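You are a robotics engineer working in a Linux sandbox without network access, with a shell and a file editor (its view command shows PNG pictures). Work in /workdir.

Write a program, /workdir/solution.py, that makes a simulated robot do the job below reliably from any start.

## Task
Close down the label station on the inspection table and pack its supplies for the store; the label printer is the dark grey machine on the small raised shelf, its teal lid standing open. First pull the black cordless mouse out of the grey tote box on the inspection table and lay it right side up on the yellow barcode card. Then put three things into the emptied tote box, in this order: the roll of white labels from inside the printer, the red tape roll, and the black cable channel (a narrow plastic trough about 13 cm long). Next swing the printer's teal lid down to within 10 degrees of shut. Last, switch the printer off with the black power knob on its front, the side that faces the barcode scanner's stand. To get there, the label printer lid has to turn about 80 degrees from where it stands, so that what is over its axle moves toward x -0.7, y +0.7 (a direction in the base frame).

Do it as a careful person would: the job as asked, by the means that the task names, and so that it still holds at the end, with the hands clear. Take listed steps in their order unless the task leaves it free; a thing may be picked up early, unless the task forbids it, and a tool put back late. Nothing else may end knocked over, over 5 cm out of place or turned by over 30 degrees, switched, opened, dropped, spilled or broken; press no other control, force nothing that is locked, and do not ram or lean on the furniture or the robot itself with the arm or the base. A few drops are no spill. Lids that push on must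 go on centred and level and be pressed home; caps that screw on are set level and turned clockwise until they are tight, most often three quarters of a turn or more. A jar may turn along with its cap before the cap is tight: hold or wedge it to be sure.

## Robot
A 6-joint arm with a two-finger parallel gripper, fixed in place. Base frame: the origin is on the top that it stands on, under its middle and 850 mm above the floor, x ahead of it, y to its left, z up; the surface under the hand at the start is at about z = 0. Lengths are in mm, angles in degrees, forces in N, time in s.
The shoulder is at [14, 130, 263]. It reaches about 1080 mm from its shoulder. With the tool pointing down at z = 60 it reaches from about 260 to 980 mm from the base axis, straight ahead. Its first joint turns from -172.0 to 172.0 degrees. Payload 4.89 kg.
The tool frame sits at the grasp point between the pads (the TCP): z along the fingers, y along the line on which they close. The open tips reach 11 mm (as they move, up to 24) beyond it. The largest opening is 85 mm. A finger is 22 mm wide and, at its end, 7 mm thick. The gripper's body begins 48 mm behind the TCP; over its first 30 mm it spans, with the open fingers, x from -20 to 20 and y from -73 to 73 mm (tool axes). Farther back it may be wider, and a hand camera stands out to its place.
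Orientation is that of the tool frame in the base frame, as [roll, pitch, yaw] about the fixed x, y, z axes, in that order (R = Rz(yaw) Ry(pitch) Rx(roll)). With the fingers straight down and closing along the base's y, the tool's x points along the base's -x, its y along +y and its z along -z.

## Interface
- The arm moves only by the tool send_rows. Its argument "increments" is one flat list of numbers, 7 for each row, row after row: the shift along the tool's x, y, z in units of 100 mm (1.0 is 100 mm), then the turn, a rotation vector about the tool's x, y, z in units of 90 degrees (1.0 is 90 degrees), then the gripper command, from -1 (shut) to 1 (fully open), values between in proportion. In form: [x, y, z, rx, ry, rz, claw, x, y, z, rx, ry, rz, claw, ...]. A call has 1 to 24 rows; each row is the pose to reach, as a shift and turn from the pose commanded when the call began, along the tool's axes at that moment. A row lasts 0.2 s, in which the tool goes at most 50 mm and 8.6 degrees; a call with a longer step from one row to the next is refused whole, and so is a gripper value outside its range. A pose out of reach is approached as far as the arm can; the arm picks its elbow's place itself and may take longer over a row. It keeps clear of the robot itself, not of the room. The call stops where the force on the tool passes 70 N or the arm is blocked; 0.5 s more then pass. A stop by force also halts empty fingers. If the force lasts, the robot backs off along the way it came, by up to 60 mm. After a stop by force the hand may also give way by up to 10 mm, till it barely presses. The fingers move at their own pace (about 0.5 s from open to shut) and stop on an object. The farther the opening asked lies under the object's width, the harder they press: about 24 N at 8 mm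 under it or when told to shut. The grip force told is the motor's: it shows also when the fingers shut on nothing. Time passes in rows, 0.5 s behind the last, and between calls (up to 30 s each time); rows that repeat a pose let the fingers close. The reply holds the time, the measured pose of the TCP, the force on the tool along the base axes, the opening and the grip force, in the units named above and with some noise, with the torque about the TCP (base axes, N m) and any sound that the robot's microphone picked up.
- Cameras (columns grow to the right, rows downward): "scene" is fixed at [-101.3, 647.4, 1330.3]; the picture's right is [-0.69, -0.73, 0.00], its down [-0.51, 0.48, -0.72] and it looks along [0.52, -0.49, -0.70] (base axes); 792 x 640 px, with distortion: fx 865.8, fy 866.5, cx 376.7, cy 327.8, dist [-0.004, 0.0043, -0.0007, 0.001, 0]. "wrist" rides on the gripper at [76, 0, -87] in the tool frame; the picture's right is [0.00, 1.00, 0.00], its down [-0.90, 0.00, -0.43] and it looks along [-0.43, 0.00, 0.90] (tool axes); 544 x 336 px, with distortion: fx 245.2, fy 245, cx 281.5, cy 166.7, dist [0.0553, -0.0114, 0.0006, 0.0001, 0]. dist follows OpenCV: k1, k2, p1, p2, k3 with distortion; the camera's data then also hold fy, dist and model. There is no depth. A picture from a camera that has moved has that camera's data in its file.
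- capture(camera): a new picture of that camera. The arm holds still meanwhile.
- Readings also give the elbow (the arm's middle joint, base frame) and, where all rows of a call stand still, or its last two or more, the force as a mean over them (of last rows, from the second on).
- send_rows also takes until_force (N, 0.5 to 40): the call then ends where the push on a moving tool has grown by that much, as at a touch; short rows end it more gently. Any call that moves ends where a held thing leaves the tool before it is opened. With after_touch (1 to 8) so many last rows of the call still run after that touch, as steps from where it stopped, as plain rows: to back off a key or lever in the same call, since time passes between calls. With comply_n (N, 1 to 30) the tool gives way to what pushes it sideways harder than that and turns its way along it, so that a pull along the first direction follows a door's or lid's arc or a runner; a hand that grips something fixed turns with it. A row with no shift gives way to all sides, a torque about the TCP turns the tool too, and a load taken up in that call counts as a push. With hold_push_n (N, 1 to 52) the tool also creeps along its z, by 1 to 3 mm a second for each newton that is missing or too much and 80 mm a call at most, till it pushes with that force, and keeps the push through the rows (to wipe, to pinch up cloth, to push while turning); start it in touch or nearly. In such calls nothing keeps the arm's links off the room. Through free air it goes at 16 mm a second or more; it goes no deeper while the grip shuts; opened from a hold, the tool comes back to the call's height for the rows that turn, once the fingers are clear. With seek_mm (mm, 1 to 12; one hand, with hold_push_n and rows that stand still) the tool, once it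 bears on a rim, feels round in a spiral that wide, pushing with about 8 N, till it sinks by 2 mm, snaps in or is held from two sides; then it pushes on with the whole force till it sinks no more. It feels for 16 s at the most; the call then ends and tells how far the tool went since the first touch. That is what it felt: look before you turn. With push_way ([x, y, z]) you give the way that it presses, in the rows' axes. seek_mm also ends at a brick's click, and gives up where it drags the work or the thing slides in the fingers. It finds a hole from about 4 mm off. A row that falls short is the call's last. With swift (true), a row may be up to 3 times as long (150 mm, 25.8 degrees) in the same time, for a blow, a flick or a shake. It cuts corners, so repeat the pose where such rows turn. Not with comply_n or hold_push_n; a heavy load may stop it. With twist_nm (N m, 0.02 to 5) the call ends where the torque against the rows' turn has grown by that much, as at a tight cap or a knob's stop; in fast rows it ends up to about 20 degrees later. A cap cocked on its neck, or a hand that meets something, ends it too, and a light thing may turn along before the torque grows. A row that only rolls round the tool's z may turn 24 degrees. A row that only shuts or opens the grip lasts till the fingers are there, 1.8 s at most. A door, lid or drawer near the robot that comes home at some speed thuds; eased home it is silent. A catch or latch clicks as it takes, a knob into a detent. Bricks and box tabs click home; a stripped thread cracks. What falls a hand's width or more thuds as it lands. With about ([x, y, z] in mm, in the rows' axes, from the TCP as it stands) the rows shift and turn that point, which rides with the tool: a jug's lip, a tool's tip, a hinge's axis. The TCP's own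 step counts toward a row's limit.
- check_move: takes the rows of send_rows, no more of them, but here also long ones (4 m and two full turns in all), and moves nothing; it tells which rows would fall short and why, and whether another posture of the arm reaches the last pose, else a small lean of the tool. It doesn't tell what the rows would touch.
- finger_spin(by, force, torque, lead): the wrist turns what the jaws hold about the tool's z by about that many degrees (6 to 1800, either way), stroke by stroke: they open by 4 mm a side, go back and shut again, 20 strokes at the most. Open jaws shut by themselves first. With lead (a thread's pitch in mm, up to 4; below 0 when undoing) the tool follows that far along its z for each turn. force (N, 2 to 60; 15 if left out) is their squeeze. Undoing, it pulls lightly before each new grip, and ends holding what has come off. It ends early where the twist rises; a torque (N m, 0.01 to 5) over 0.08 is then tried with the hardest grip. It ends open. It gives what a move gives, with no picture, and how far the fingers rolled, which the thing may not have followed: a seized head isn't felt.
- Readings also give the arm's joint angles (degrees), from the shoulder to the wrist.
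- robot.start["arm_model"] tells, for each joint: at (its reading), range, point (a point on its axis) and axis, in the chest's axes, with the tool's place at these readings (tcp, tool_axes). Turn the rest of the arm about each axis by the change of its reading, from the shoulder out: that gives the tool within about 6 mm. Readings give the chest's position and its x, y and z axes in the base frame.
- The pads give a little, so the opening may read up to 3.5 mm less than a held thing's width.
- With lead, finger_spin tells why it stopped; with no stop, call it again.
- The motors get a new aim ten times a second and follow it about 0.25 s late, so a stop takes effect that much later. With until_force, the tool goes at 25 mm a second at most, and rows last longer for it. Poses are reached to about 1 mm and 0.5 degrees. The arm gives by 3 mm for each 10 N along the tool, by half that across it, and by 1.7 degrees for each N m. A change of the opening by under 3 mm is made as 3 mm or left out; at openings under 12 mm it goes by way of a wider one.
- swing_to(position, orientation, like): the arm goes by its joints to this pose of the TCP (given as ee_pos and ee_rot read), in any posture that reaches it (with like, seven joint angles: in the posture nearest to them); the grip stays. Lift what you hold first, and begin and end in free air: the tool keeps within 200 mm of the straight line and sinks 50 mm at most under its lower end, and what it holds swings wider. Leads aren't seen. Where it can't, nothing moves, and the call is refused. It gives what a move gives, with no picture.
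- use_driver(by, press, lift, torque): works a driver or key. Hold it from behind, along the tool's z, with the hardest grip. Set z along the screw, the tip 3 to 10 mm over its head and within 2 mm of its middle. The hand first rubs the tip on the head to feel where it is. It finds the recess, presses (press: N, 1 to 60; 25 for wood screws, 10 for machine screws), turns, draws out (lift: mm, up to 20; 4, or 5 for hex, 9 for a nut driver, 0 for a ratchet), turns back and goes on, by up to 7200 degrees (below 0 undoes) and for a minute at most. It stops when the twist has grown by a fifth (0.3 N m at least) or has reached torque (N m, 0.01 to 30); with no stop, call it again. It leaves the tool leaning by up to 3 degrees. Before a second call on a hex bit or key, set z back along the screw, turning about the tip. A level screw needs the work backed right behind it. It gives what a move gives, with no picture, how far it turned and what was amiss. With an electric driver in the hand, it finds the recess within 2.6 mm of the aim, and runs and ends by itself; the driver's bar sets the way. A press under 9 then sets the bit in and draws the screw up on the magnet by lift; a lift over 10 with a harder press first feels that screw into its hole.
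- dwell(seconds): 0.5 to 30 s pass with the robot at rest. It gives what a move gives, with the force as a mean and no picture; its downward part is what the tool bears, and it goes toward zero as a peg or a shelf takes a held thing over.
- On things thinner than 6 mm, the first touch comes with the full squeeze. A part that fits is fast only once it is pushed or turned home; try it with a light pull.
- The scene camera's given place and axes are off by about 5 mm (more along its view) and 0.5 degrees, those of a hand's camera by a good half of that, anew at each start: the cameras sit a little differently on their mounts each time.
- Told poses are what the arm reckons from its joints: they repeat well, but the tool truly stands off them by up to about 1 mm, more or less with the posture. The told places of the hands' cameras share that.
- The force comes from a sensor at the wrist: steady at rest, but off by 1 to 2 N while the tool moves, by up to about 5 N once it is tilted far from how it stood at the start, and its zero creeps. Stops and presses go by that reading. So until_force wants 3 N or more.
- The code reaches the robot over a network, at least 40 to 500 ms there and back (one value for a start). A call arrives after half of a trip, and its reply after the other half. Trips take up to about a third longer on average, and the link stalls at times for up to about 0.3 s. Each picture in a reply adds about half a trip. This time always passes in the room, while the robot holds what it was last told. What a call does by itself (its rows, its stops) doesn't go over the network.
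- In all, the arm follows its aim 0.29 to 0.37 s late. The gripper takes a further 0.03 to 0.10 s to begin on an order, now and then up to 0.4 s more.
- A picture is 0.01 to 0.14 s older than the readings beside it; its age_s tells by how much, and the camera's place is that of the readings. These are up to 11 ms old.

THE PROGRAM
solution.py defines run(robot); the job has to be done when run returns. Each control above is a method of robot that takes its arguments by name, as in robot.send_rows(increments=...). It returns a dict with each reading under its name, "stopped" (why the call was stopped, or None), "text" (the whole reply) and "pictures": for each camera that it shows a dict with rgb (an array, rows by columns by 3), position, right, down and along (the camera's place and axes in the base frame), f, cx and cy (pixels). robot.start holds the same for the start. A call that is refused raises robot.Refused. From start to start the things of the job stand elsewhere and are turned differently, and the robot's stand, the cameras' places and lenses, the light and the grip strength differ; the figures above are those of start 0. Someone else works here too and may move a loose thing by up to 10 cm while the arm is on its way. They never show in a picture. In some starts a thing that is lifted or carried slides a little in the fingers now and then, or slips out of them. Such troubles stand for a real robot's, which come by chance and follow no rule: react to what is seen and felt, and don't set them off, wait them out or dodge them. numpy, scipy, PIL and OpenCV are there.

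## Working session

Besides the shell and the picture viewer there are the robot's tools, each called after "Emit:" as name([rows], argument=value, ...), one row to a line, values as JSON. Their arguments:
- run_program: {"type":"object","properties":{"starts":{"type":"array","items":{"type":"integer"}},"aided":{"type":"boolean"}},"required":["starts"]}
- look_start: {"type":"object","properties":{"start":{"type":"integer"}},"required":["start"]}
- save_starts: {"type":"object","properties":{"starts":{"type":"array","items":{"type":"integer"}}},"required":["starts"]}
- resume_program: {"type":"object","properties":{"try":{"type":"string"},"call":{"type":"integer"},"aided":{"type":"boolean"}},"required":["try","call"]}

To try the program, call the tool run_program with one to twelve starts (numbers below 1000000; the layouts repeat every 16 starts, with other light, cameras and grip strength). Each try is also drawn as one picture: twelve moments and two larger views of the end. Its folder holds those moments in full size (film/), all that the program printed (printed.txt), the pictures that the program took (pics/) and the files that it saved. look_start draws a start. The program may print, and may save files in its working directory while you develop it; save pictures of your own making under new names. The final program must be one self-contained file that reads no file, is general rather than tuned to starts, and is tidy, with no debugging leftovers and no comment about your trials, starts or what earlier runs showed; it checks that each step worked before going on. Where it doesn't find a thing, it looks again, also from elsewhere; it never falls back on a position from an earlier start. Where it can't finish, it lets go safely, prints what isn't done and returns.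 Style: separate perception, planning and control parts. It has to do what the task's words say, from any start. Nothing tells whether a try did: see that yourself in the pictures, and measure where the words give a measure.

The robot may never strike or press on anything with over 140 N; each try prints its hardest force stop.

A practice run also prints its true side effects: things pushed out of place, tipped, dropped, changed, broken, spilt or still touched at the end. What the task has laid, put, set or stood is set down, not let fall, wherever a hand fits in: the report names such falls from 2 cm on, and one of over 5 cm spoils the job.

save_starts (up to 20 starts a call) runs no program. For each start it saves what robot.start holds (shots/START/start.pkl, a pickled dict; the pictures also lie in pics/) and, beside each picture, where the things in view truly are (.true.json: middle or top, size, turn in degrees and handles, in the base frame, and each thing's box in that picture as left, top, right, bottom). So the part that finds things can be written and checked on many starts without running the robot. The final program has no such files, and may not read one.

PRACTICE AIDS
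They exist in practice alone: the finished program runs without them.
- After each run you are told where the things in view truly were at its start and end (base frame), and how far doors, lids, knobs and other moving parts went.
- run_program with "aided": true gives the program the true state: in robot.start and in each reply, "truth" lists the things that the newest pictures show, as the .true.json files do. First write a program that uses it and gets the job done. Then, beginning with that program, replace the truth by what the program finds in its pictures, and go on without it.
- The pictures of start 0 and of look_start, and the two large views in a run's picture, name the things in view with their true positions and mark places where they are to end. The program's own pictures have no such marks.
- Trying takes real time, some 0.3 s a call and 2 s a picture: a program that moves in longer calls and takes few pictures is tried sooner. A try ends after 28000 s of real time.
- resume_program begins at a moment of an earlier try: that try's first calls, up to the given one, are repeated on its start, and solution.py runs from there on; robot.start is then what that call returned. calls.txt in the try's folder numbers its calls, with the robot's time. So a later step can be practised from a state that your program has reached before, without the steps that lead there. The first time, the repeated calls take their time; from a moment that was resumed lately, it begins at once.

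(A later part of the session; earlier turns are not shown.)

```bash
cd /workdir && ls parts tools && wc -l parts/* && cat parts/b_z*.py
```

```text
parts:
a_geom.py
b_see.py
b_z.py
c_kin.py
d_plan.py
e_arm.py
ex1.py
ex2.py
ex3.py
exlib2.py
explore_lib.py
f_task.py

tools:
brief.sh
build.sh
dev.py
devlog.py
dry.py
ed.py
exp.sh
fake.py
kin.py
lib.py
mc.py
mont.py
multi.py
pics.py
resume.py
seg.sh
stress.py
why.py
   112 parts/a_geom.py
   280 parts/b_see.py
   244 parts/b_z.py
   265 parts/c_kin.py
   368 parts/d_plan.py
   101 parts/e_arm.py
    30 parts/ex1.py
    40 parts/ex2.py
    19 parts/ex3.py
    58 parts/exlib2.py
    43 parts/explore_lib.py
   691 parts/f_task.py
  2251 total
# ======================================================================================
# Perception: how the things look, and finding them
# ======================================================================================

# How a thing looks in one way of resting, with the origin under its middle and x along its length:
#   edges, colour   its edges and the colour map they show in
#   band            the range of that map on the thing
#   core            the side and height of a square over its middle, and the least share of it within the band
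#   period          the turn about z after which it looks the same (0: any)
#   sure            the quality that puts a sighting beyond doubt
#   solid           whether the band reaches all its edges
#   test            a further test that a sighting has to pass
Look = namedtuple("Look", "edges colour band core period sure solid test", defaults=(0.75, True, None))
Sighting = namedtuple("Sighting", "pose look quality share")

ON_SIDE = pose((0, 0, 0), np.column_stack([EX, EZ, -EY]))
FRONT = pose((0, 0, 0), np.column_stack([-EY, EZ, -EX]))


def lacks_wheel(picture, mouse):
    """Whether both ends of the mouse are in view, and neither has the bright wheel in its dark slot."""
    spots = np.array([(x, y, 33) for x in (-30, 30) for y in range(-8, 9)])
    probes = place(mouse, spots[:, None, None] + [[(x, y, 0) for x in (-4, 0, 4)] for y in (0, -5.5, 5.5)])
    wheel, left, right = picture.sample("light", probes).mean(axis=2).T
    return picture.shows(probes).all() and step_strength("light", wheel, np.maximum(left, right)).max() < 0.3


TOTE_RIM = 100
TOTE_OPEN = Look(Edges.prism(rectangle(300, 200), 0, 97.5, -1, 14).tapered(0.077)
                 + Edges.mark(rectangle(276.4, 176.6), TOTE_RIM, -1, 14),
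                 "light", (0.08, 0.8), (190, 60, 0.55), 180, 0.5, False)
CARD_FLAT = Look(Edges.mark(rectangle(99.6, 64.6), 1, 1), "yellow", (0.4, 2), (60, 1, 0.25), 180, 0.65, False)

MOUSE_UPRIGHT = Look(Edges.prism(rectangle(109.2, 59.2, 9), 6, 18, -1), "light", (-1, 0.42), (48, 20, 0.8), 180,
                     test=lambda picture, where: not lacks_wheel(picture, where))
MOUSE_UPTURNED = MOUSE_UPRIGHT._replace(edges=MOUSE_UPRIGHT.edges.moved(pose(10 * EZ)), test=lacks_wheel)
MOUSE_LAYERS = [(rectangle(92, 42), 0), *[(rectangle(109.2, 59.2, 9), z) for z in (9, 17)], (rectangle(96, 46), 31)]
MOUSE_TUMBLED = MOUSE_UPRIGHT._replace(edges=Edges.hull(MOUSE_LAYERS, -1), test=None)

TAPE_FLAT = Look(Edges.prism(circle(33.7), 1, 19, 1) + Edges.mark(circle(20.7), 19, -1),
                 "red", (0.4, 2), (66, 11, 0.35), 0, 0.75, False)
TAPE_ON_EDGE = Look(Edges.prism(circle(33.7), -9, 9, 1).moved(shifted(ON_SIDE, 34 * EZ)),
                    "red", (0.4, 2), (36, 45, 0.35), 180)

CHANNEL_FLAT = Look(Edges.prism(rectangle(129, 25.3), 2, 16, -1), "light", (-1, 0.35), (18, 14, 0.7), 180)
CHANNEL_UPTURNED = CHANNEL_FLAT._replace(edges=CHANNEL_FLAT.edges.moved(pose(8 * EZ)))
CHANNEL_ON_SIDE = Look(Edges.prism(rectangle(129, 14), 6.5, 32.5, -1), "light", (-1, 0.35), (12, 22, 0.7), 180, 0.8)

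ROLL_AXLE = shifted(ON_SIDE, 38.5 * EZ)
ROLL_COLLARS = Edges.collars(circle(38.4, 24), -27.5, 27.5, 1).moved(ROLL_AXLE)
ROLL_FLANGE = Edges.mark(circle(38.5), 30, -1).moved(ROLL_AXLE)
ROLL_LYING = Look(Edges.prism(circle(38), -27, 27, 1).moved(ROLL_AXLE), "light", (0.5, 2), (40, 46, 0.8), 180, 0.6)
ROLL_IN_SHADE = ROLL_LYING._replace(band=(0.22, 2), sure=0.38)
ROLL_FLANKS = Edges.flanks(circle(38), -27, 27, 1).moved(ROLL_AXLE)
ROLL_NEAR_FLANK = Edges(ROLL_FLANKS.rows[ROLL_FLANKS.point[:, 0] < 0])
ROLL_FROM_FRONT = ROLL_IN_SHADE._replace(edges=ROLL_COLLARS + ROLL_NEAR_FLANK, sure=0.55)
ROLL_ON_WHITE = Look(ROLL_COLLARS + ROLL_FLANGE + ROLL_FLANGE.moved(upright((0, 0, 0), 180)),
                     "light", (0.7, 2), (36, 60, 0.85), 180, 0.9, False)
ROLL_ON_END = Look(Edges.mark(circle(38.5), 60, -1) + Edges.mark(circle(12), 60, -1),
                   "light", (-1, 0.65), (48, 60, 0.6), 0, 0.8, False)

# The printer's frame lies on the table under the roll's cradle, x from its front to its back.
PANEL = (Edges.mark(rectangle(47.7, 47.8) + (70, 244), 150.1, 1)
         + Edges.mark(rectangle(91, 24.8) + (-30.2, 330.3), 153.2, 1)
         + Edges.prism(circle(17.9, 12) + (-50.2, 255.2), 150, 154.4, 1, 10)).moved(FRONT)
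HOOD = Edges.prism(rectangle(156, 276) + (78, 0), -108, 0, 1, 12)
LAMP, KNOB, HINGE = np.array([-154, 50, 255]), np.array([-163, -70, 240]), np.array([78, 0, 395])
CRADLE = pose((0, 0, 285.5))
KNOB_ON, KNOB_OFF, LID_OPEN = 45, -45, 85


def lid_frame(angle):
    """In the printer's frame: x along the lid from its hinge, z out of its top."""
    return pose(HINGE, turn(EY, angle) @ turn(EZ, 180))


def knob_pointer(angle):
    return turn(EX, angle) @ EZ


def spread_out(poses, apart):
    """Yields those of the poses that lie some way from the ones yielded before."""
    chosen = []
    for t in poses:
        if all(np.linalg.norm(t[:3, 3] - other[:3, 3]) > apart for other in chosen):
            chosen.append(t)
            yield t


def in_band(look, values):
    return (values > look.band[0]) & (values < look.band[1])


def sighting(picture, look, guess, reaches=(10, 6, 3, 2)):
    fitted, _ = adjust([picture], look.edges, look.colour, guess, reaches)
    matches = match_edges(picture, look.edges, look.colour, fitted, 6 if look is TOTE_OPEN else 4)
    quality = support(matches)
    if quality and look.solid:
        inward = look.edges.sign[0] * (2 + 1.5 * matches.pixel[:, None]) * matches.across
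        quality *= np.mean(in_band(look, picture.sample(look.colour, matches.point + inward)))
    if quality and look.test and not look.test(picture, fitted):
        quality = 0.0
    return Sighting(fitted, look, quality, matches.share)


def likelihood(s):
    return s.quality * min(1, s.share / 0.7)


def is_sure(s, picture, least_share):
    return s.quality >= s.look.sure and s.share > least_share and np.linalg.norm(s.pose[:3, 3] - picture.eye) < 560


def level_grid(half, step, height=0.0):
    xs, ys = np.meshgrid(*[np.arange(-h, h + 1, step) for h in half])
    return np.stack([xs, ys, np.full(xs.shape, height)], axis=-1)


def search(picture, look, middle, half, guesses=()):
    """Sightings of a thing that rests within a level rectangle, the likeliest first."""
    step, yaw_step = (9.0, 5) if look is TOTE_OPEN else (6.0, 10)
    side, height, least_fill = look.core
    spots = place(middle, level_grid(half, step))
    probes = spots + height * EZ
    shown, value = picture.shows(probes), picture.sample(look.colour, probes)
    filled, seen = (ndimage.uniform_filter(mask.astype(float), round(side / step), mode="constant")
                    for mask in (shown & in_band(look, value), shown))
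    seeds = spots[filled > least_fill * np.maximum(seen, 0.3)]
    if len(seeds):
        yaws = yaw_of(middle) + np.arange(0, max(look.period, 1), yaw_step)
        poses = np.repeat([upright((0, 0, 0), yaw) for yaw in yaws], len(seeds), axis=0)
        poses[:, :3, 3] = np.tile(seeds, (len(yaws), 1))
        scores = contrast(picture, look.edges.thinned(80), look.colour, poses, 1.1 * step)
        guesses = [*guesses, *islice(spread_out(poses[np.argsort(-scores)[:400]], 20), 5)]
    return sorted((sighting(picture, look, t) for t in guesses), key=likelihood, reverse=True)


def search_tumbled(pictures, look, middle):
    """The sightings of a thing in any attitude near a point, one in each of its pictures from several sides.

    Poses are drawn at random where all the pictures show the thing's colour, and the best are varied round by round.
    """
    spots = np.array([level_grid((220, 220), 5, height) for height in range(10, 120, 5)]) + middle * (1, 1, 0)
    shown = np.array([picture.shows(spots) for picture in pictures])
    coloured = np.array([in_band(look, picture.sample(look.colour, spots)) for picture in pictures])
    seeds = spots[ndimage.binary_erosion((shown.sum(axis=0) >= 2) & np.all(coloured | ~shown, axis=0))]
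    if not len(seeds):
        return []
    random, centre = np.random.default_rng(0), pose(look.edges.point.mean(axis=0))
    edges = look.edges.moved(inverse(centre))
    poses = stacked(random.choice(seeds, 5000), Rotation.random(5000, random))
    for spread in (10, 8, 6, 4.5, 3.5, 2.5):
        sunk = np.maximum(-(poses[:, 2, :3] @ edges.point.T).min(axis=1) - poses[:, 2, 3], 0)
        scores = sum(contrast(picture, edges.thinned(120), look.colour, poses, 1 + spread) for picture in pictures)
        best = poses[np.argsort(0.03 * sunk - scores)[:75]]
        shifts, turns = spread * random.standard_normal((2, 1500, 3))
        poses = np.repeat(best, 20, axis=0) @ stacked(0.6 * shifts, Rotation.from_rotvec(1.2 * turns, degrees=True))
    fits = [adjust(pictures, edges, look.colour, t, (6, 4, 3, 2), level=False)[0] @ inverse(centre) for t in best[:12]]
    return max(([sighting(picture, look, t, ()) for picture in pictures] for t in fits),
               key=lambda sightings: sum(map(likelihood, sightings)))


def find_printer(picture):
    """The pose of the printer's frame, from its lit lamp and the marks round it, and how sure that is."""
    glow = (picture.maps["red"] > 0.12) & (picture.maps["light"] > 0.55)
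    labels, count = ndimage.label(ndimage.binary_opening(glow, iterations=2))
    poses = []
    for row, column in ndimage.center_of_mass(glow, labels, range(1, count + 1)):
        ray = picture.rays([column, row])
        if ray[2] < -0.1:
            lamp = picture.eye + ray * (LAMP[2] - picture.eye[2]) / ray[2]
            bearing = np.degrees(np.arctan2(ray[1], ray[0]))
            poses += [upright(lamp, bearing + yaw) @ pose(-LAMP) for yaw in range(-66, 67, 3)]
    if not poses:
        return None, 0.0
    poses = np.array(poses)
    guess = poses[np.argmax(contrast(picture, PANEL, "light", poses, 7))]
    fitted, _ = adjust([picture], PANEL, "light", guess)
    return fitted, contrast(picture, PANEL, "light", fitted[None], 6)[0]


def find_roll_in_printer(picture, printer):
    """The pose of the label roll on the printer's deck, or wedged aslant between the cradle's cheeks; or None."""
    cradled = [printer @ CRADLE @ pose((x, -5 * side, 38.5 + 14 * abs(side)), turn(EX, 50 * side)) @ pose(-38.5 * EZ)
               for side in (0, 1, -1) for x in range(-40, 61, 6)]
    found = [sighting(picture, ROLL_FROM_FRONT, guess, (6, 4, 3, 2)) for guess in cradled]
    found += search(picture, ROLL_IN_SHADE, printer @ CRADLE, (60, 102))
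    found = [s for s in found if is_sure(s, picture, 0.6) and place(inverse(printer), s.pose[:3, 3])[0] < 68]
    return max(found, key=lambda s: s.quality - s.look.sure).pose if found else None


def find_lid_angle(picture, printer):
    """How far the lid stands open, and how sure that is."""
    angles = np.arange(-2, 100)
    scores = contrast(picture, HOOD, "teal", np.array([printer @ lid_frame(a) for a in angles]), 5)
    return angles[np.argmax(ndimage.uniform_filter1d(scores, 3))], scores.max()


def find_knob_angle(picture, printer):
    """Where the white dot on the knob points, and how sure that is."""
    angles = np.arange(KNOB_OFF - 15, KNOB_ON + 16, 3)
    dots = np.array([KNOB + 7.5 * knob_pointer(a) - 14 * EX for a in angles])
    rings = dots[:, None] + place(FRONT, np.c_[circle(4, 8), np.zeros(8)])
    dot, ring = (picture.sample("light", place(printer, points)) for points in (dots, rings))
    scores = dot - np.sort(ring, axis=1)[:, -2]
    return angles[np.argmax(scores)], scores.max()


def lamp_is_lit(picture, printer):
    """None where the lamp isn't in view."""
    points = place(printer, LAMP + place(FRONT, np.c_[circle(8, 8), np.zeros(8)]))
    return bool(np.median(picture.sample("light", points)) > 0.55) if picture.shows(points).all() else None


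def stray_yellow(picture, card, step=2.0):
    """The area round a card's supposed place, but outside it, that is as yellow as the card."""
    grid = level_grid((130, 130), step)
    points = place(card, grid)
    yellow = picture.shows(points) & in_band(CARD_FLAT, picture.sample("yellow", points))
    return np.sum(yellow & np.any(np.abs(grid[..., :2]) > (58, 40), axis=-1)) * step ** 2


def find_clutter(picture, middle, half=150, step=3.0):
    """Points of the table round middle that dark or red things lie on."""
    points = level_grid((half, half), step, 8.0) + middle * (1, 1, 0)
    taken = picture.shows(points) & ((picture.sample("light", points) < 0.42) | (picture.sample("red", points) > 0.6))
    return points[::2, ::2][ndimage.binary_opening(taken, np.ones((3, 3)))[::2, ::2]]


def find_newcomer(pictures, totes, look, step=2.0):
    """Where something of a look's colour came into the tote between two like pictures, clear of its rim; or None."""
    grid = level_grid((148, 98), step, TOTE_RIM)
    points = [place(tote, grid) for tote in totes]
    old, new = (picture.sample(look.colour, p) for picture, p in zip(pictures, points))
    changed = step_strength(look.colour, *(new, old)[::int(look.edges.sign[0])]) > 0.6
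    changed &= pictures[0].shows(points[0]) & pictures[1].shows(points[1]) & in_band(look, new)
    changed = ndimage.binary_opening(changed, np.ones((3, 3)))
    on_rim = np.any(np.abs(grid[..., :2]) > (140, 90), axis=-1)
    if changed.sum() * step ** 2 < 250 or (changed & on_rim).sum() * step ** 2 > 60:
        return None
    ray = points[1][changed].mean(axis=0) - pictures[1].eye
    return pictures[1].eye + ray * (25 - pictures[1].eye[2]) / ray[2]
```

```bash
cd /workdir && cat parts/f_task.py
```

```text
# ======================================================================================
# Control: the job
# ======================================================================================

class Thing:
    """A loose thing: its usual shapes, how it may be after a fall, and what is known of where it is."""

    def __init__(self, name, usual_shapes, fallen_shapes=(), tumbled_look=None):
        self.name, self.shape, self.tumbled_look = name, usual_shapes[0], tumbled_look
        self.usual_shapes, self.all_shapes = usual_shapes, [*usual_shapes, *fallen_shapes]
        self.pose = self.hint = None
        self.has_fallen = False

    @property
    def position(self):
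        return self.pose[:3, 3]

    @property
    def likely_shapes(self):
        return self.all_shapes if self.has_fallen else self.usual_shapes

    def take_hint(self):
        hint, self.hint = self.hint, None
        return hint


class Station:
    """What is known of the station, and the robot's ways of moving about in it and looking at it."""

    def __init__(self, robot):
        self.arm = Arm(robot)
        self.printer, self.lid = None, LID_OPEN
        self.panel_pictures = []
        self.tote = Thing("tote box", [TOTE])
        self.card = Thing("barcode card", [CARD])
        self.mouse = Thing("mouse", [MOUSE, MOUSE_ON_BACK], tumbled_look=MOUSE_TUMBLED)
        self.roll = Thing("label roll", [ROLL], FALLEN_ROLL)
        self.tape = Thing("red tape roll", [TAPE], FALLEN_TAPE, TAPE_FLAT)
        self.channel = Thing("cable channel", [CHANNEL], FALLEN_CHANNEL, CHANNEL_FLAT)
        self.held = self.grip = None

    # ---- what is in the way

    def resting_things(self):
        return [thing for thing in (self.mouse, self.roll, self.tape, self.channel) if thing.pose is not None]

    def blocks(self, without=None):
        blocks = station_blocks(self.printer) + lid_blocks(self.printer, self.lid)
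        if self.tote.pose is not None and without is not self.tote:
            blocks += tote_blocks(self.tote.pose)
        others = [thing for thing in self.resting_things() if thing is not without]
        return blocks + [shape_block(thing.shape, thing.pose) for thing in others]

    def load_blocks(self, tool):
        return [shape_block(self.held.shape, tool @ inverse(self.grip.tool), 6)] if self.held else []

    def screens(self, without=None):
        return self.blocks(without) + [ROBOT_MAST, ROBOT_STAND] + self.load_blocks(self.arm.tool)

    def planner(self):
        load = load_balls(self.held.shape, self.grip) if self.held else NO_LOAD
        return Planner(self.arm.kin, self.blocks(), self.arm.gap, load)

    def in_tote(self, point):
        return self.tote.pose is not None and np.all(np.abs(place(inverse(self.tote.pose), point)[:2]) < TOTE_INSIDE)

    def shelf_for(self, thing):
        """The pose of the tape if it lies flat in the tote, so that the thing could rest on it; or None."""
        tape = self.tape
        usable = thing is self.channel and tape.pose is not None and tape.shape is TAPE and self.in_tote(tape.position)
        return tape.pose if usable else None

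    def level_at(self, point):
        return upright(point * (1, 1, 0), yaw_of(self.printer))

    # ---- moving

    def check_load(self):
        if self.held and self.arm.gap < self.held.shape.width / 2:
            thing, self.held = self.held, None
            thing.hint, thing.has_fallen = self.level_at(self.arm.tool[:3, 3]), True
            self.arm.set_opening(release_opening(thing.shape))
            raise Slipped(thing.name)

    def move(self, poses, *steps, **guards):
        arrived = self.arm.follow(poses, *steps, **guards)
        self.check_load()
        return arrived

    def travel(self, goal):
        """Takes the tool to a pose by a free way; False if there is none."""
        for _ in range(3):
            route = self.planner().route(self.arm.joints, self.arm.kin.solve(goal)[0])
            if route is None:
                return False
            arrived = self.arm.follow_joints(route, 0.6 if self.held else 0.9)
            self.check_load()
            if arrived:
                return True
        raise Failure("the arm keeps being stopped on its way")

    # ---- taking pictures

    def look(self, eyes, points, without=None, margin=15, unlike=()):
        """A picture of the points from the best of the places, turned unlike the given pictures; or None."""
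        camera = self.arm.hand_camera().screened(self.load_blocks(np.eye(4)))
        sides = (-32, 0, 32) if self.held else (0,)
        views = ranked_views(self.planner(), camera, self.blocks(without), eyes, points, self.arm.joints, margin, sides)
        views.sort(key=lambda tool: any(tool[:3, 1] @ picture.pose[:3, 0] > 0.4 for picture in unlike))
        return self.arm.picture("wrist") if any(self.travel(tool) for tool in views[:6]) else None

    def look_down(self, thing, where, distance, wanted=(0, 0)):
        return self.look(eyes_over(where[:3, 3], distance, wanted), outline_points(thing.shape, where), thing)

    # ---- the printer

    def find_printer(self):
        picture = self.arm.first_picture("scene")
        home = self.arm.joints
        for swing in (-25, 20, -50, None):
            printer, sureness = find_printer(picture)
            if sureness < 0.5:
                printer, sureness = find_printer(self.arm.picture("wrist"))
            if sureness >= 0.5:
                self.printer = printer
                return
            if swing is not None:
                aside = home + (swing, -10, -5, 0, 0, 0)
                self.arm.follow(self.arm.kin.forward(np.linspace(self.arm.joints, aside, 12)), until_force=15)
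                picture = self.arm.picture("scene")
        raise NotFound("the printer was not found")

    def measure_printer(self):
        """Fits the printer's place, and the hand camera's on its mount, to its panel seen from several sides."""
        for eye, margin in PANEL_EYES:
            points = place(self.printer, PANEL.thinned(16).point)
            picture = self.look(eyes_near(self.printer, eye), points, margin=margin, unlike=self.panel_pictures[-2:])
            if picture and not self.panel_pictures:
                printer, sureness = find_printer(picture)
                self.printer = printer if sureness > 0.5 else self.printer
            if picture:
                self.refit_printer(picture)
            if len(self.panel_pictures) == 4:
                break
        if sum(support(match_edges(p, PANEL, "light", self.printer, 4)) > 0.7 for p in self.panel_pictures) < 2:
            raise Failure("the printer's panel could not be measured")

    def refit_printer(self, picture):
        self.panel_pictures.append(picture.screened([]))
        spread = (2.5, 0.3) if len(self.panel_pictures) > 1 else None
        self.printer, change = adjust(self.panel_pictures, PANEL, "light", self.printer, (12, 8, 5, 3, 2, 2), spread)
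        self.arm.mount_error = self.arm.mount_error @ change

    # ---- the loose things

    def sightings(self, picture, thing, near=None):
        """Where a picture shows a thing, all over the table or near a point, the likeliest first."""
        area = (self.printer @ pose(TABLE_MIDDLE), TABLE_HALF) if near is None else (self.level_at(near), (170, 170))
        guesses = [thing.pose] if thing.pose is not None and is_level(thing.pose) else []
        picture.screened(self.screens(thing))
        found = [self.seated(picture, thing, s)
                 for shape in thing.likely_shapes for s in search(picture, shape.look, *area, guesses)]
        return sorted(found, key=likelihood, reverse=True)

    def seated(self, picture, thing, s):
        """A sighting in the tote is fitted anew at the height of its floor, or of the tape if it lies over that."""
        if thing is self.tote or not self.in_tote(s.pose[:3, 3]):
            return s
        shelf = self.shelf_for(thing)
        on_shelf = shelf is not None and np.linalg.norm(shelf[:2, 3] - s.pose[:2, 3]) < 32
        rise = TOTE_FLOOR + on_shelf * TAPE.size[2] - s.pose[2, 3]
        toward_eye = (picture.eye - s.pose[:3, 3]) / (picture.eye[2] - s.pose[2, 3])
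        return sighting(picture, s.look, shifted(s.pose, rise * toward_eye), (4, 2))

    def notice(self, picture, thing, near=None):
        """Notes a thing's place if the picture shows it beyond doubt, or else as a hint if it may be there."""
        found = self.sightings(picture, thing, near)
        for s in found:
            if is_sure(s, picture, 0.45 if self.held and thing is self.tote else 0.65):
                before = yaw_of(self.printer if thing.pose is None else thing.pose)
                turned = wrap(yaw_of(s.pose) - before, s.look.period) if s.look.period else 0
                thing.pose, thing.hint = upright(s.pose[:3, 3], before + turned), None
                thing.shape = next(shape for shape in thing.all_shapes if shape.look is s.look)
                return True
        if found and found[0].quality > found[0].look.sure - 0.1 and found[0].share > 0.2:
            thing.hint = found[0].pose
        return False

    def locate(self, thing):
        """Finds a thing, and returns a picture that shows it."""
        likely = self.likely_places(thing)
        anywhere = [self.printer @ pose(spot) for spot in SURVEY_SPOTS]
        looked = []
        picture = (self.locate_level(thing, likely, looked) or self.locate_tumbled(thing, looked[:1])
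                   or self.locate_level(thing, anywhere, looked) or self.locate_tumbled(thing, looked[1:]))
        if not picture:
            raise NotFound(f"the {thing.name} was not found")
        return picture

    def likely_places(self, thing):
        """Where a thing was, where it fell, and where the scene camera suggests."""
        yield thing.pose
        yield thing.take_hint()
        for s in self.sightings(self.arm.picture("scene"), thing)[:2]:
            if s.quality > s.look.sure - 0.2 and s.share > 0.3:
                yield s.pose

    def locate_level(self, thing, places, looked):
        """Looks down on each place that has not been looked at, and follows any hint that this gives."""
        for where in places:
            while where is not None and all(separation(where, other)[0] > 40 for other in looked):
                looked.append(where)
                picture = self.look_down(thing, where, 420 if thing is self.tote else 330)
                if picture and self.notice(picture, thing):
                    for other in (self.card, self.tape, self.channel):
                        if other.pose is None and other is not self.held:
                            self.notice(picture, other)
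                    return picture
                where = thing.take_hint()
        return None

    def locate_tumbled(self, thing, places):
        """Looks round places for a thing that has come to rest leaning or on end, and then round what is found."""
        if not (thing.has_fallen and thing.tumbled_look):
            return None
        for where in spread_out(places, 200):
            pictures, found = self.look_round(thing, where, 380)
            if found and np.mean([s.quality for s in found]) > 0.45:
                pictures, found = self.look_round(thing, found[0].pose, 300)
                clear = [s.quality for s in found if s.share > 0.5]
                if len(clear) > 2 and np.median(clear) > thing.tumbled_look.sure:
                    thing.shape = thing.usual_shapes[0]
                    thing.pose = foot_down(thing.shape, found[0].pose)
                    return pictures[0]
        return None

    def look_round(self, thing, where, distance):
        """Pictures of a place from above and from three sides, and the thing's sightings in them in any attitude."""
        where = self.level_at(where[:3, 3])
        pictures = [self.look_down(thing, where, distance, side) for side in ((0, 0), (36, 0), (36, 120), (36, 240))]
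        pictures = [picture.screened(self.screens(thing)) for picture in pictures if picture]
        return pictures, search_tumbled(pictures, thing.tumbled_look, where[:3, 3])

    def locate_tote(self):
        """Measures the tote anew, and what is in it."""
        before, contents = self.tote.pose, [thing for thing in self.resting_things() if self.in_tote(thing.position)]
        picture = self.locate(self.tote)
        for thing in contents:
            if separation(before, self.tote.pose)[0] > 8:
                thing.pose = self.tote.pose @ inverse(before) @ thing.pose
        for thing in contents:
            self.notice(picture, thing, self.tote.position)
        return picture

    def locate_with_holder(self, thing):
        picture = self.locate(thing)
        if self.in_tote(thing.position):
            self.locate_tote()
        return picture

    def still_there(self, picture, thing):
        """False if the picture speaks against a thing being where it was seen."""
        picture.screened(self.screens(thing))
        believed, fitted = (sighting(picture, thing.shape.look, thing.pose, reaches) for reaches in ((), (5, 3)))
        is_near = np.all(np.less(separation(fitted.pose, thing.pose), (7, 5)))
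        return believed.share < 0.15 or believed.quality > 0.75 or (fitted.quality > 0.44 and is_near)

    def clutter(self, picture, thing):
        """What lies on the table round a thing, other than itself."""
        if self.in_tote(thing.position):
            return NO_CLUTTER
        points = find_clutter(picture.screened(self.screens(thing)), thing.position)
        own = [shape_block(thing.shape, thing.pose, 4)]
        return points[distance_to_blocks(picture.eye, unit(points - picture.eye), own) == np.inf]


class Handling:
    """Picks things up and sets them down."""

    ATTEMPTS = 12
    AWKWARD, NO_LANDING = 22.0, 500.0
    LONGEST_SLIDE = 35.0

    def __init__(self, station):
        self.station, self.arm = station, station.arm

    def bring(self, thing, target, places, is_placed):
        """Moves a thing onto or into a target, and looks that it is there."""
        station, trouble = self.station, "it kept being lost"
        in_printer = thing is station.roll
        for attempt in range(self.ATTEMPTS):
            try:
                if in_printer:
                    in_printer = self.take_roll_from_printer()
                else:
                    self.fetch(thing, places, missed_before=attempt in (3, 5, 8))
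                if station.held:
                    in_printer = False
                    if self.deliver(target, places) and is_placed():
                        return
            except Slipped:
                continue
            except NoRoom as lack:
                trouble = lack
                if not in_printer and is_placed():
                    return
        raise Failure(f"the {thing.name} could not be brought to the {target.name} ({trouble})")

    # ---- picking up

    def fetch(self, thing, places, missed_before):
< truncated lines 312-371 >
...or later[kind] == self.NO_LANDING)
        return best

    def take(self, thing, grip, landing):
        station = self.station
        if station.move([landing.tool], 6, until_force=8) and self.close_on(thing, grip):
            station.move([shifted(landing.tool, 4 * EZ), partway(landing.tool, landing.hover, 0.25)], 5)
            station.move([landing.hover], 15)
            return True
        self.arm.set_opening(opening_for(thing.shape))
        station.move([landing.hover], 10)
        return False

    def close_on(self, thing, grip):
        self.arm.set_opening(0)
        if not thing.shape.width - 7 < self.arm.gap < thing.shape.size[1] + 12:
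            return False
        self.station.held, self.station.grip, thing.pose = thing, grip, None
        return True

    def slide_out(self, thing, clutter):
        """Draws a thing to a freer place with the shut finger tips; False if that can't be done."""
        station, shape = self.station, thing.shape
        if shape.dip is None:
            return False
        planner = Planner(self.arm.kin, station.blocks(thing), 0, landing_floor=0)
        down = -(shape.dip + 6) * EZ
        shifts = freer_places(planner.blocks + [ROBOT_STAND], shape, thing.pose, clutter)
        self.arm.set_opening(0)
        for landing in islice(landings(planner, *touches(shape, thing.pose), NO_CLUTTER, self.arm.joints, 100), 60):
            for shift in shifts:
                way = [shifted(landing.tool, step) for step in (0, down, down + shift, shift)]
                way.append(shifted(landing.hover, shift))
                if planner.path_clearance(polyline(way, 10), landing=True) > 3 and station.travel(landing.hover):
                    self.draw(thing, landing, down, shift)
                    return True
        return False

    def draw(self, thing, landing, down, shift):
        station = self.station
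        if station.move([landing.tool], 6, until_force=8):
            station.move([shifted(landing.tool, down - 10 * EZ)], 2, until_force=4)
            station.move([shifted(self.arm.tool, shift)], 6, hold_push_n=5, push_way=(-self.arm.tool[2, :3]).tolist())
            drawn = (self.arm.tool[:3, 3] - landing.tool[:3, 3]) * (1, 1, 0)
            thing.pose = shifted(thing.pose, drawn)
            station.move([shifted(landing.tool, drawn), shifted(landing.hover, drawn)], 10)
        else:
            station.move([landing.hover], 10)

    def take_roll_from_printer(self):
        """Reaches in for the roll and comes out again, with it if the grip held; False if it is not in there."""
        station = self.station
        self.arm.set_opening(opening_for(ROLL))
        way = list(station_poses(station.printer, WAY_TO_WINDOW))
        if not station.travel(way[0]):
            raise Failure("there is no free way to the printer")
        try:
            if not station.move(way[1:], 12, 4, until_force=15):
                raise Failure("the way into the printer is blocked")
            roll = find_roll_in_printer(self.arm.picture("wrist"), station.printer)
            if roll is not None:
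                descent = way_to_roll(self.arm.kin, station.blocks(), station.printer, roll)
                if descent is None:
                    raise NoRoom("the hand has no room to take it")
                way += descent
                if not (station.move(descent, 8, 3, until_force=10) and self.close_on(station.roll, grips(ROLL)[0])):
                    self.arm.set_opening(opening_for(ROLL))
        finally:
            self.retrace(way)
        station.roll.has_fallen |= roll is None
        return roll is not None

    def retrace(self, way):
        """Goes back to the start of a way from wherever on it the tool is, even if the load is lost meanwhile."""
        way = [way[0]] + polyline(way, 10, 3)
        for _ in range(3):
            if self.arm.follow(way[nearest(way, self.arm.tool)::-1], 12, 4):
                break
        self.station.check_load()

    # ---- setting down

    def deliver(self, target, places):
        """Sets the load down on its target; or else aside, to be taken with a better grip."""
        station = self.station
        for attempt in range(3):
            clutter = station.clutter(station.locate(target), target) if target is station.card else NO_CLUTTER
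            if attempt and target is station.tote:
                station.locate_tote()
            if self.set_down(places(), clutter, target):
                return True
        self.put_aside()
        return False

    def landings_for(self, thing, grip, places, clutter):
        shape, (poses, costs) = thing.shape, places
        planner = Planner(self.arm.kin, self.station.blocks(thing), release_opening(shape), load_balls(shape, grip))
        return landings(planner, poses @ grip.tool, costs, clutter, self.arm.joints)

    def set_down(self, places, clutter, target=None):
        """Lowers the load till it rests, and lets go; False if there is no room or the target has moved."""
        station, thing = self.station, self.station.held
        choices = [g for g in grips(thing.shape) if abs(g.tilt) <= 20] if is_wheel(thing.shape) else [station.grip]
        options = [(landing, g) for g in choices for landing in islice(self.landings_for(thing, g, places, clutter), 3)]
        options.sort(key=lambda option: option[0].cost + option[1].cost)
        landing, grip = next((option for option in options if station.travel(option[0].hover)), (None, None))
        if landing is None or (target and not station.still_there(self.arm.picture("wrist"), target)):
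            return False
        if station.move([shifted(landing.tool, 14 * EZ)], 6, until_force=8):
            station.move([shifted(landing.tool, -28 * EZ)], 2, until_force=5)
        if self.arm.tool[2, 3] - landing.tool[2, 3] > self.LONGEST_SLIDE:
            station.move([landing.hover], 10)
            return False
        station.held, thing.pose = None, levelled(landing.tool @ inverse(grip.tool))
        self.arm.set_opening(max(release_opening(thing.shape), min(self.arm.gap + 10, 85)))
        station.move([shifted(self.arm.tool, 12 * EZ), partway(landing.tool, landing.hover, 0.4)], 6)
        station.move([landing.hover], 20)
        return True

    def put_aside(self):
        """Sets whatever is held down on the table nearby."""
        station = self.station
        for spot in SURVEY_SPOTS[:3]:
            middle = place(station.printer, spot)
            picture = station.look_down(station.card, station.level_at(middle), 330)
            clutter = find_clutter(picture.screened(station.screens()), middle, 200) if picture else NO_CLUTTER
            if self.set_down(places_on_table(middle), clutter):
                return
        raise Failure(f"there is no room to set the {station.held.name} down")


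class Job:
    """The steps of closing down the label station."""

    def __init__(self, robot):
        self.station = Station(robot)
        self.handling = Handling(self.station)
        self.arm = self.station.arm

    def steps(self):
        """The roll and the tape go to the ends of the tote, to leave room for the channel between them."""
        station = self.station
        return [("find the things", self.survey),
                ("lay the mouse on the card", self.lay_mouse_on_card),
                ("put the label roll into the tote", lambda: self.pack(station.roll, 92)),
                ("put the red tape into the tote", lambda: self.pack(station.tape, -85)),
                ("put the cable channel into the tote", lambda: self.pack(station.channel, -5)),
                ("shut the printer's lid", self.shut_lid),
                ("switch the printer off", self.switch_off)]

    def survey(self):
        station = self.station
        station.find_printer()
        scene = self.arm.first_picture("scene")
        for thing in (station.tote, station.card, station.tape, station.channel):
            station.notice(scene, thing)
        station.measure_printer()
        station.notice(station.locate(station.tote), station.mouse, station.tote.position)
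        station.locate(station.card)

    # ---- the mouse and the supplies

    def lay_mouse_on_card(self):
        """A mouse that lies on its back is tipped over first, and then taken again."""
        station, mouse, card = self.station, self.station.mouse, self.station.card

        def places():
            if mouse.shape is MOUSE:
                return places_on_card(card.pose)
            return places_to_turn_over(Planner(self.arm.kin, station.blocks(mouse), opening_for(MOUSE)), card.pose)

        self.handling.bring(mouse, card, places, self.mouse_is_on_card)

    def mouse_is_on_card(self):
        mouse, card = self.station.mouse, self.station.card
        was_upright = mouse.shape is MOUSE
        picture = self.station.locate(mouse)
        is_over_card = np.all(np.abs(place(inverse(card.pose), mouse.position)[:2]) < (35, 25))
        return was_upright and mouse.shape is MOUSE and is_over_card and stray_yellow(picture, card.pose) < 400

    def pack(self, thing, along):
        station, tote = self.station, self.station.tote

        def places():
            return places_in_tote(tote.pose, thing.shape, along, station.shelf_for(thing))

        before = station.locate_tote(), tote.pose, self.arm.tool
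        try:
            self.handling.bring(thing, tote, places, lambda: self.is_packed(thing))
        except NotFound:
            if not self.lies_jumbled_in_tote(thing, *before):
                raise

    def is_packed(self, thing):
        station = self.station
        if not station.notice(station.locate(station.tote), thing, station.tote.position):
            station.locate(thing)
        return station.in_tote(thing.position)

    def lies_jumbled_in_tote(self, thing, old_picture, old_tote, old_tool):
        """Whether a thing that fits none of its looks has come into the tote since a picture was taken."""
        station, tote = self.station, self.station.tote
        station.locate_tote()
        if station.held or not station.travel(tote.pose @ inverse(old_tote) @ old_tool):
            return False
        pictures = old_picture.screened([]), self.arm.picture("wrist")
        middle = find_newcomer(pictures, (old_tote, tote.pose), thing.all_shapes[0].look)
        if middle is not None:
            thing.pose = station.level_at(middle)
        return middle is not None

    # ---- the lid

    def shut_lid(self):
        for _ in range(6):
            angle = self.measure_lid()
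            if angle <= 6:
                return
            if angle > LID_PULLED + 12:
                self.pull_lid(angle)
            else:
                self.push_lid(angle)
        raise Failure("the lid did not shut")

    def measure_lid(self):
        station = self.station
        points = place(station.printer @ lid_frame(station.lid), [(x, 145, z) for x in (0, 151) for z in (0, -105)])
        for eye in LID_EYES:
            picture = station.look(eyes_near(station.printer, eye), points)
            angle, sureness = find_lid_angle(picture, station.printer) if picture else (None, 0)
            if sureness > 0.4:
                station.lid = angle
                return angle
        raise NotFound("the lid was not seen")

    def pull_lid(self, angle):
        """Swings the lid most of the way down by its handle, which lies loosely between the fingers."""
        station = self.station
        angles, way = way_of_handle(self.arm.kin, station.printer, angle)
        self.arm.set_opening(HANDLE_OPENING)
        if not station.travel(backed(way[0], 60)):
            raise Failure("there is no free way to the lid's handle")
        if station.move(way[:1], 6, until_force=8):
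            self.arm.set_opening(20)
            station.move(way, 10, 3, until_force=25)
            station.lid = angles[nearest(way, self.arm.tool)]
            self.arm.set_opening(32)
        station.move([backed(self.arm.tool, 60)], 10)

    def push_lid(self, angle):
        """Eases the lid home with the finger tips on its top."""
        station = self.station
        angles, way = way_of_push(self.arm.kin, station.printer, angle)
        self.arm.set_opening(0)
        if not station.travel(shifted(way[0], 25 * EZ)):
            raise Failure("there is no free way to the top of the lid")
        station.move(way, 6, until_force=15)
        station.lid = max(0, angles[nearest(way, self.arm.tool)])
        station.move([shifted(self.arm.tool, 60 * EZ)], 10)

    # ---- the power knob

    def switch_off(self):
        angle = KNOB_ON
        for _ in range(3):
            self.turn_knob(angle)
            angle, lit = self.read_panel()
            if not lit and angle < KNOB_OFF + 20:
                return
        raise Failure("the printer did not switch off")

    def turn_knob(self, angle):
        station = self.station
        self.arm.set_opening(KNOB_OPENING)
        way = way_of_knob(self.arm.kin, station.blocks(), station.printer, angle)
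        if not station.travel(backed(station.printer @ way[0], 60)):
            raise Failure("there is no free way to the power knob")
        station.refit_printer(self.arm.picture("wrist"))
        way = list(station.printer @ way)
        if station.move(way[:1], 4, until_force=6):
            self.arm.set_opening(0)
            if 3 < self.arm.gap < 14:
                station.move(way, 10, 4.5, until_force=25)
            self.arm.set_opening(25)
        station.move([backed(self.arm.tool, 60)], 8)

    def read_panel(self):
        """The knob's angle, and whether the lamp is lit."""
        station, printer = self.station, self.station.printer
        points = place(printer, [KNOB + (-20, 30, 0), KNOB + (-20, -30, 0), LAMP + (-10, 0, 0)])
        for eye in KNOB_EYES:
            picture = station.look(eyes_near(printer, eye, 0.1), points)
            if picture:
                (angle, sureness), lit = find_knob_angle(picture, printer), lamp_is_lit(picture, printer)
                if sureness > 0.15 and lit is not None:
                    return angle, lit
        raise NotFound("the power knob was not seen")

    def withdraw(self):
        """Lets go of anything held and takes the hand well clear."""
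        station = self.station
        if station.held:
            self.handling.put_aside()
        if station.tote.pose is not None:
            station.look_down(station.tote, station.tote.pose, 450)


def run(robot):
    job = Job(robot)
    steps = job.steps()
    try:
        while steps:
            steps[0][1]()
            steps.pop(0)
        print("The label station is closed down.")
    except (Failure, robot.Refused) as trouble:
        print(f"Stopped, as {trouble}. Not done: {'; '.join(name for name, _ in steps)}.")
    try:
        job.withdraw()
    except (Failure, Slipped, robot.Refused) as trouble:
        print(f"The hand could not be withdrawn: {trouble}.")
```

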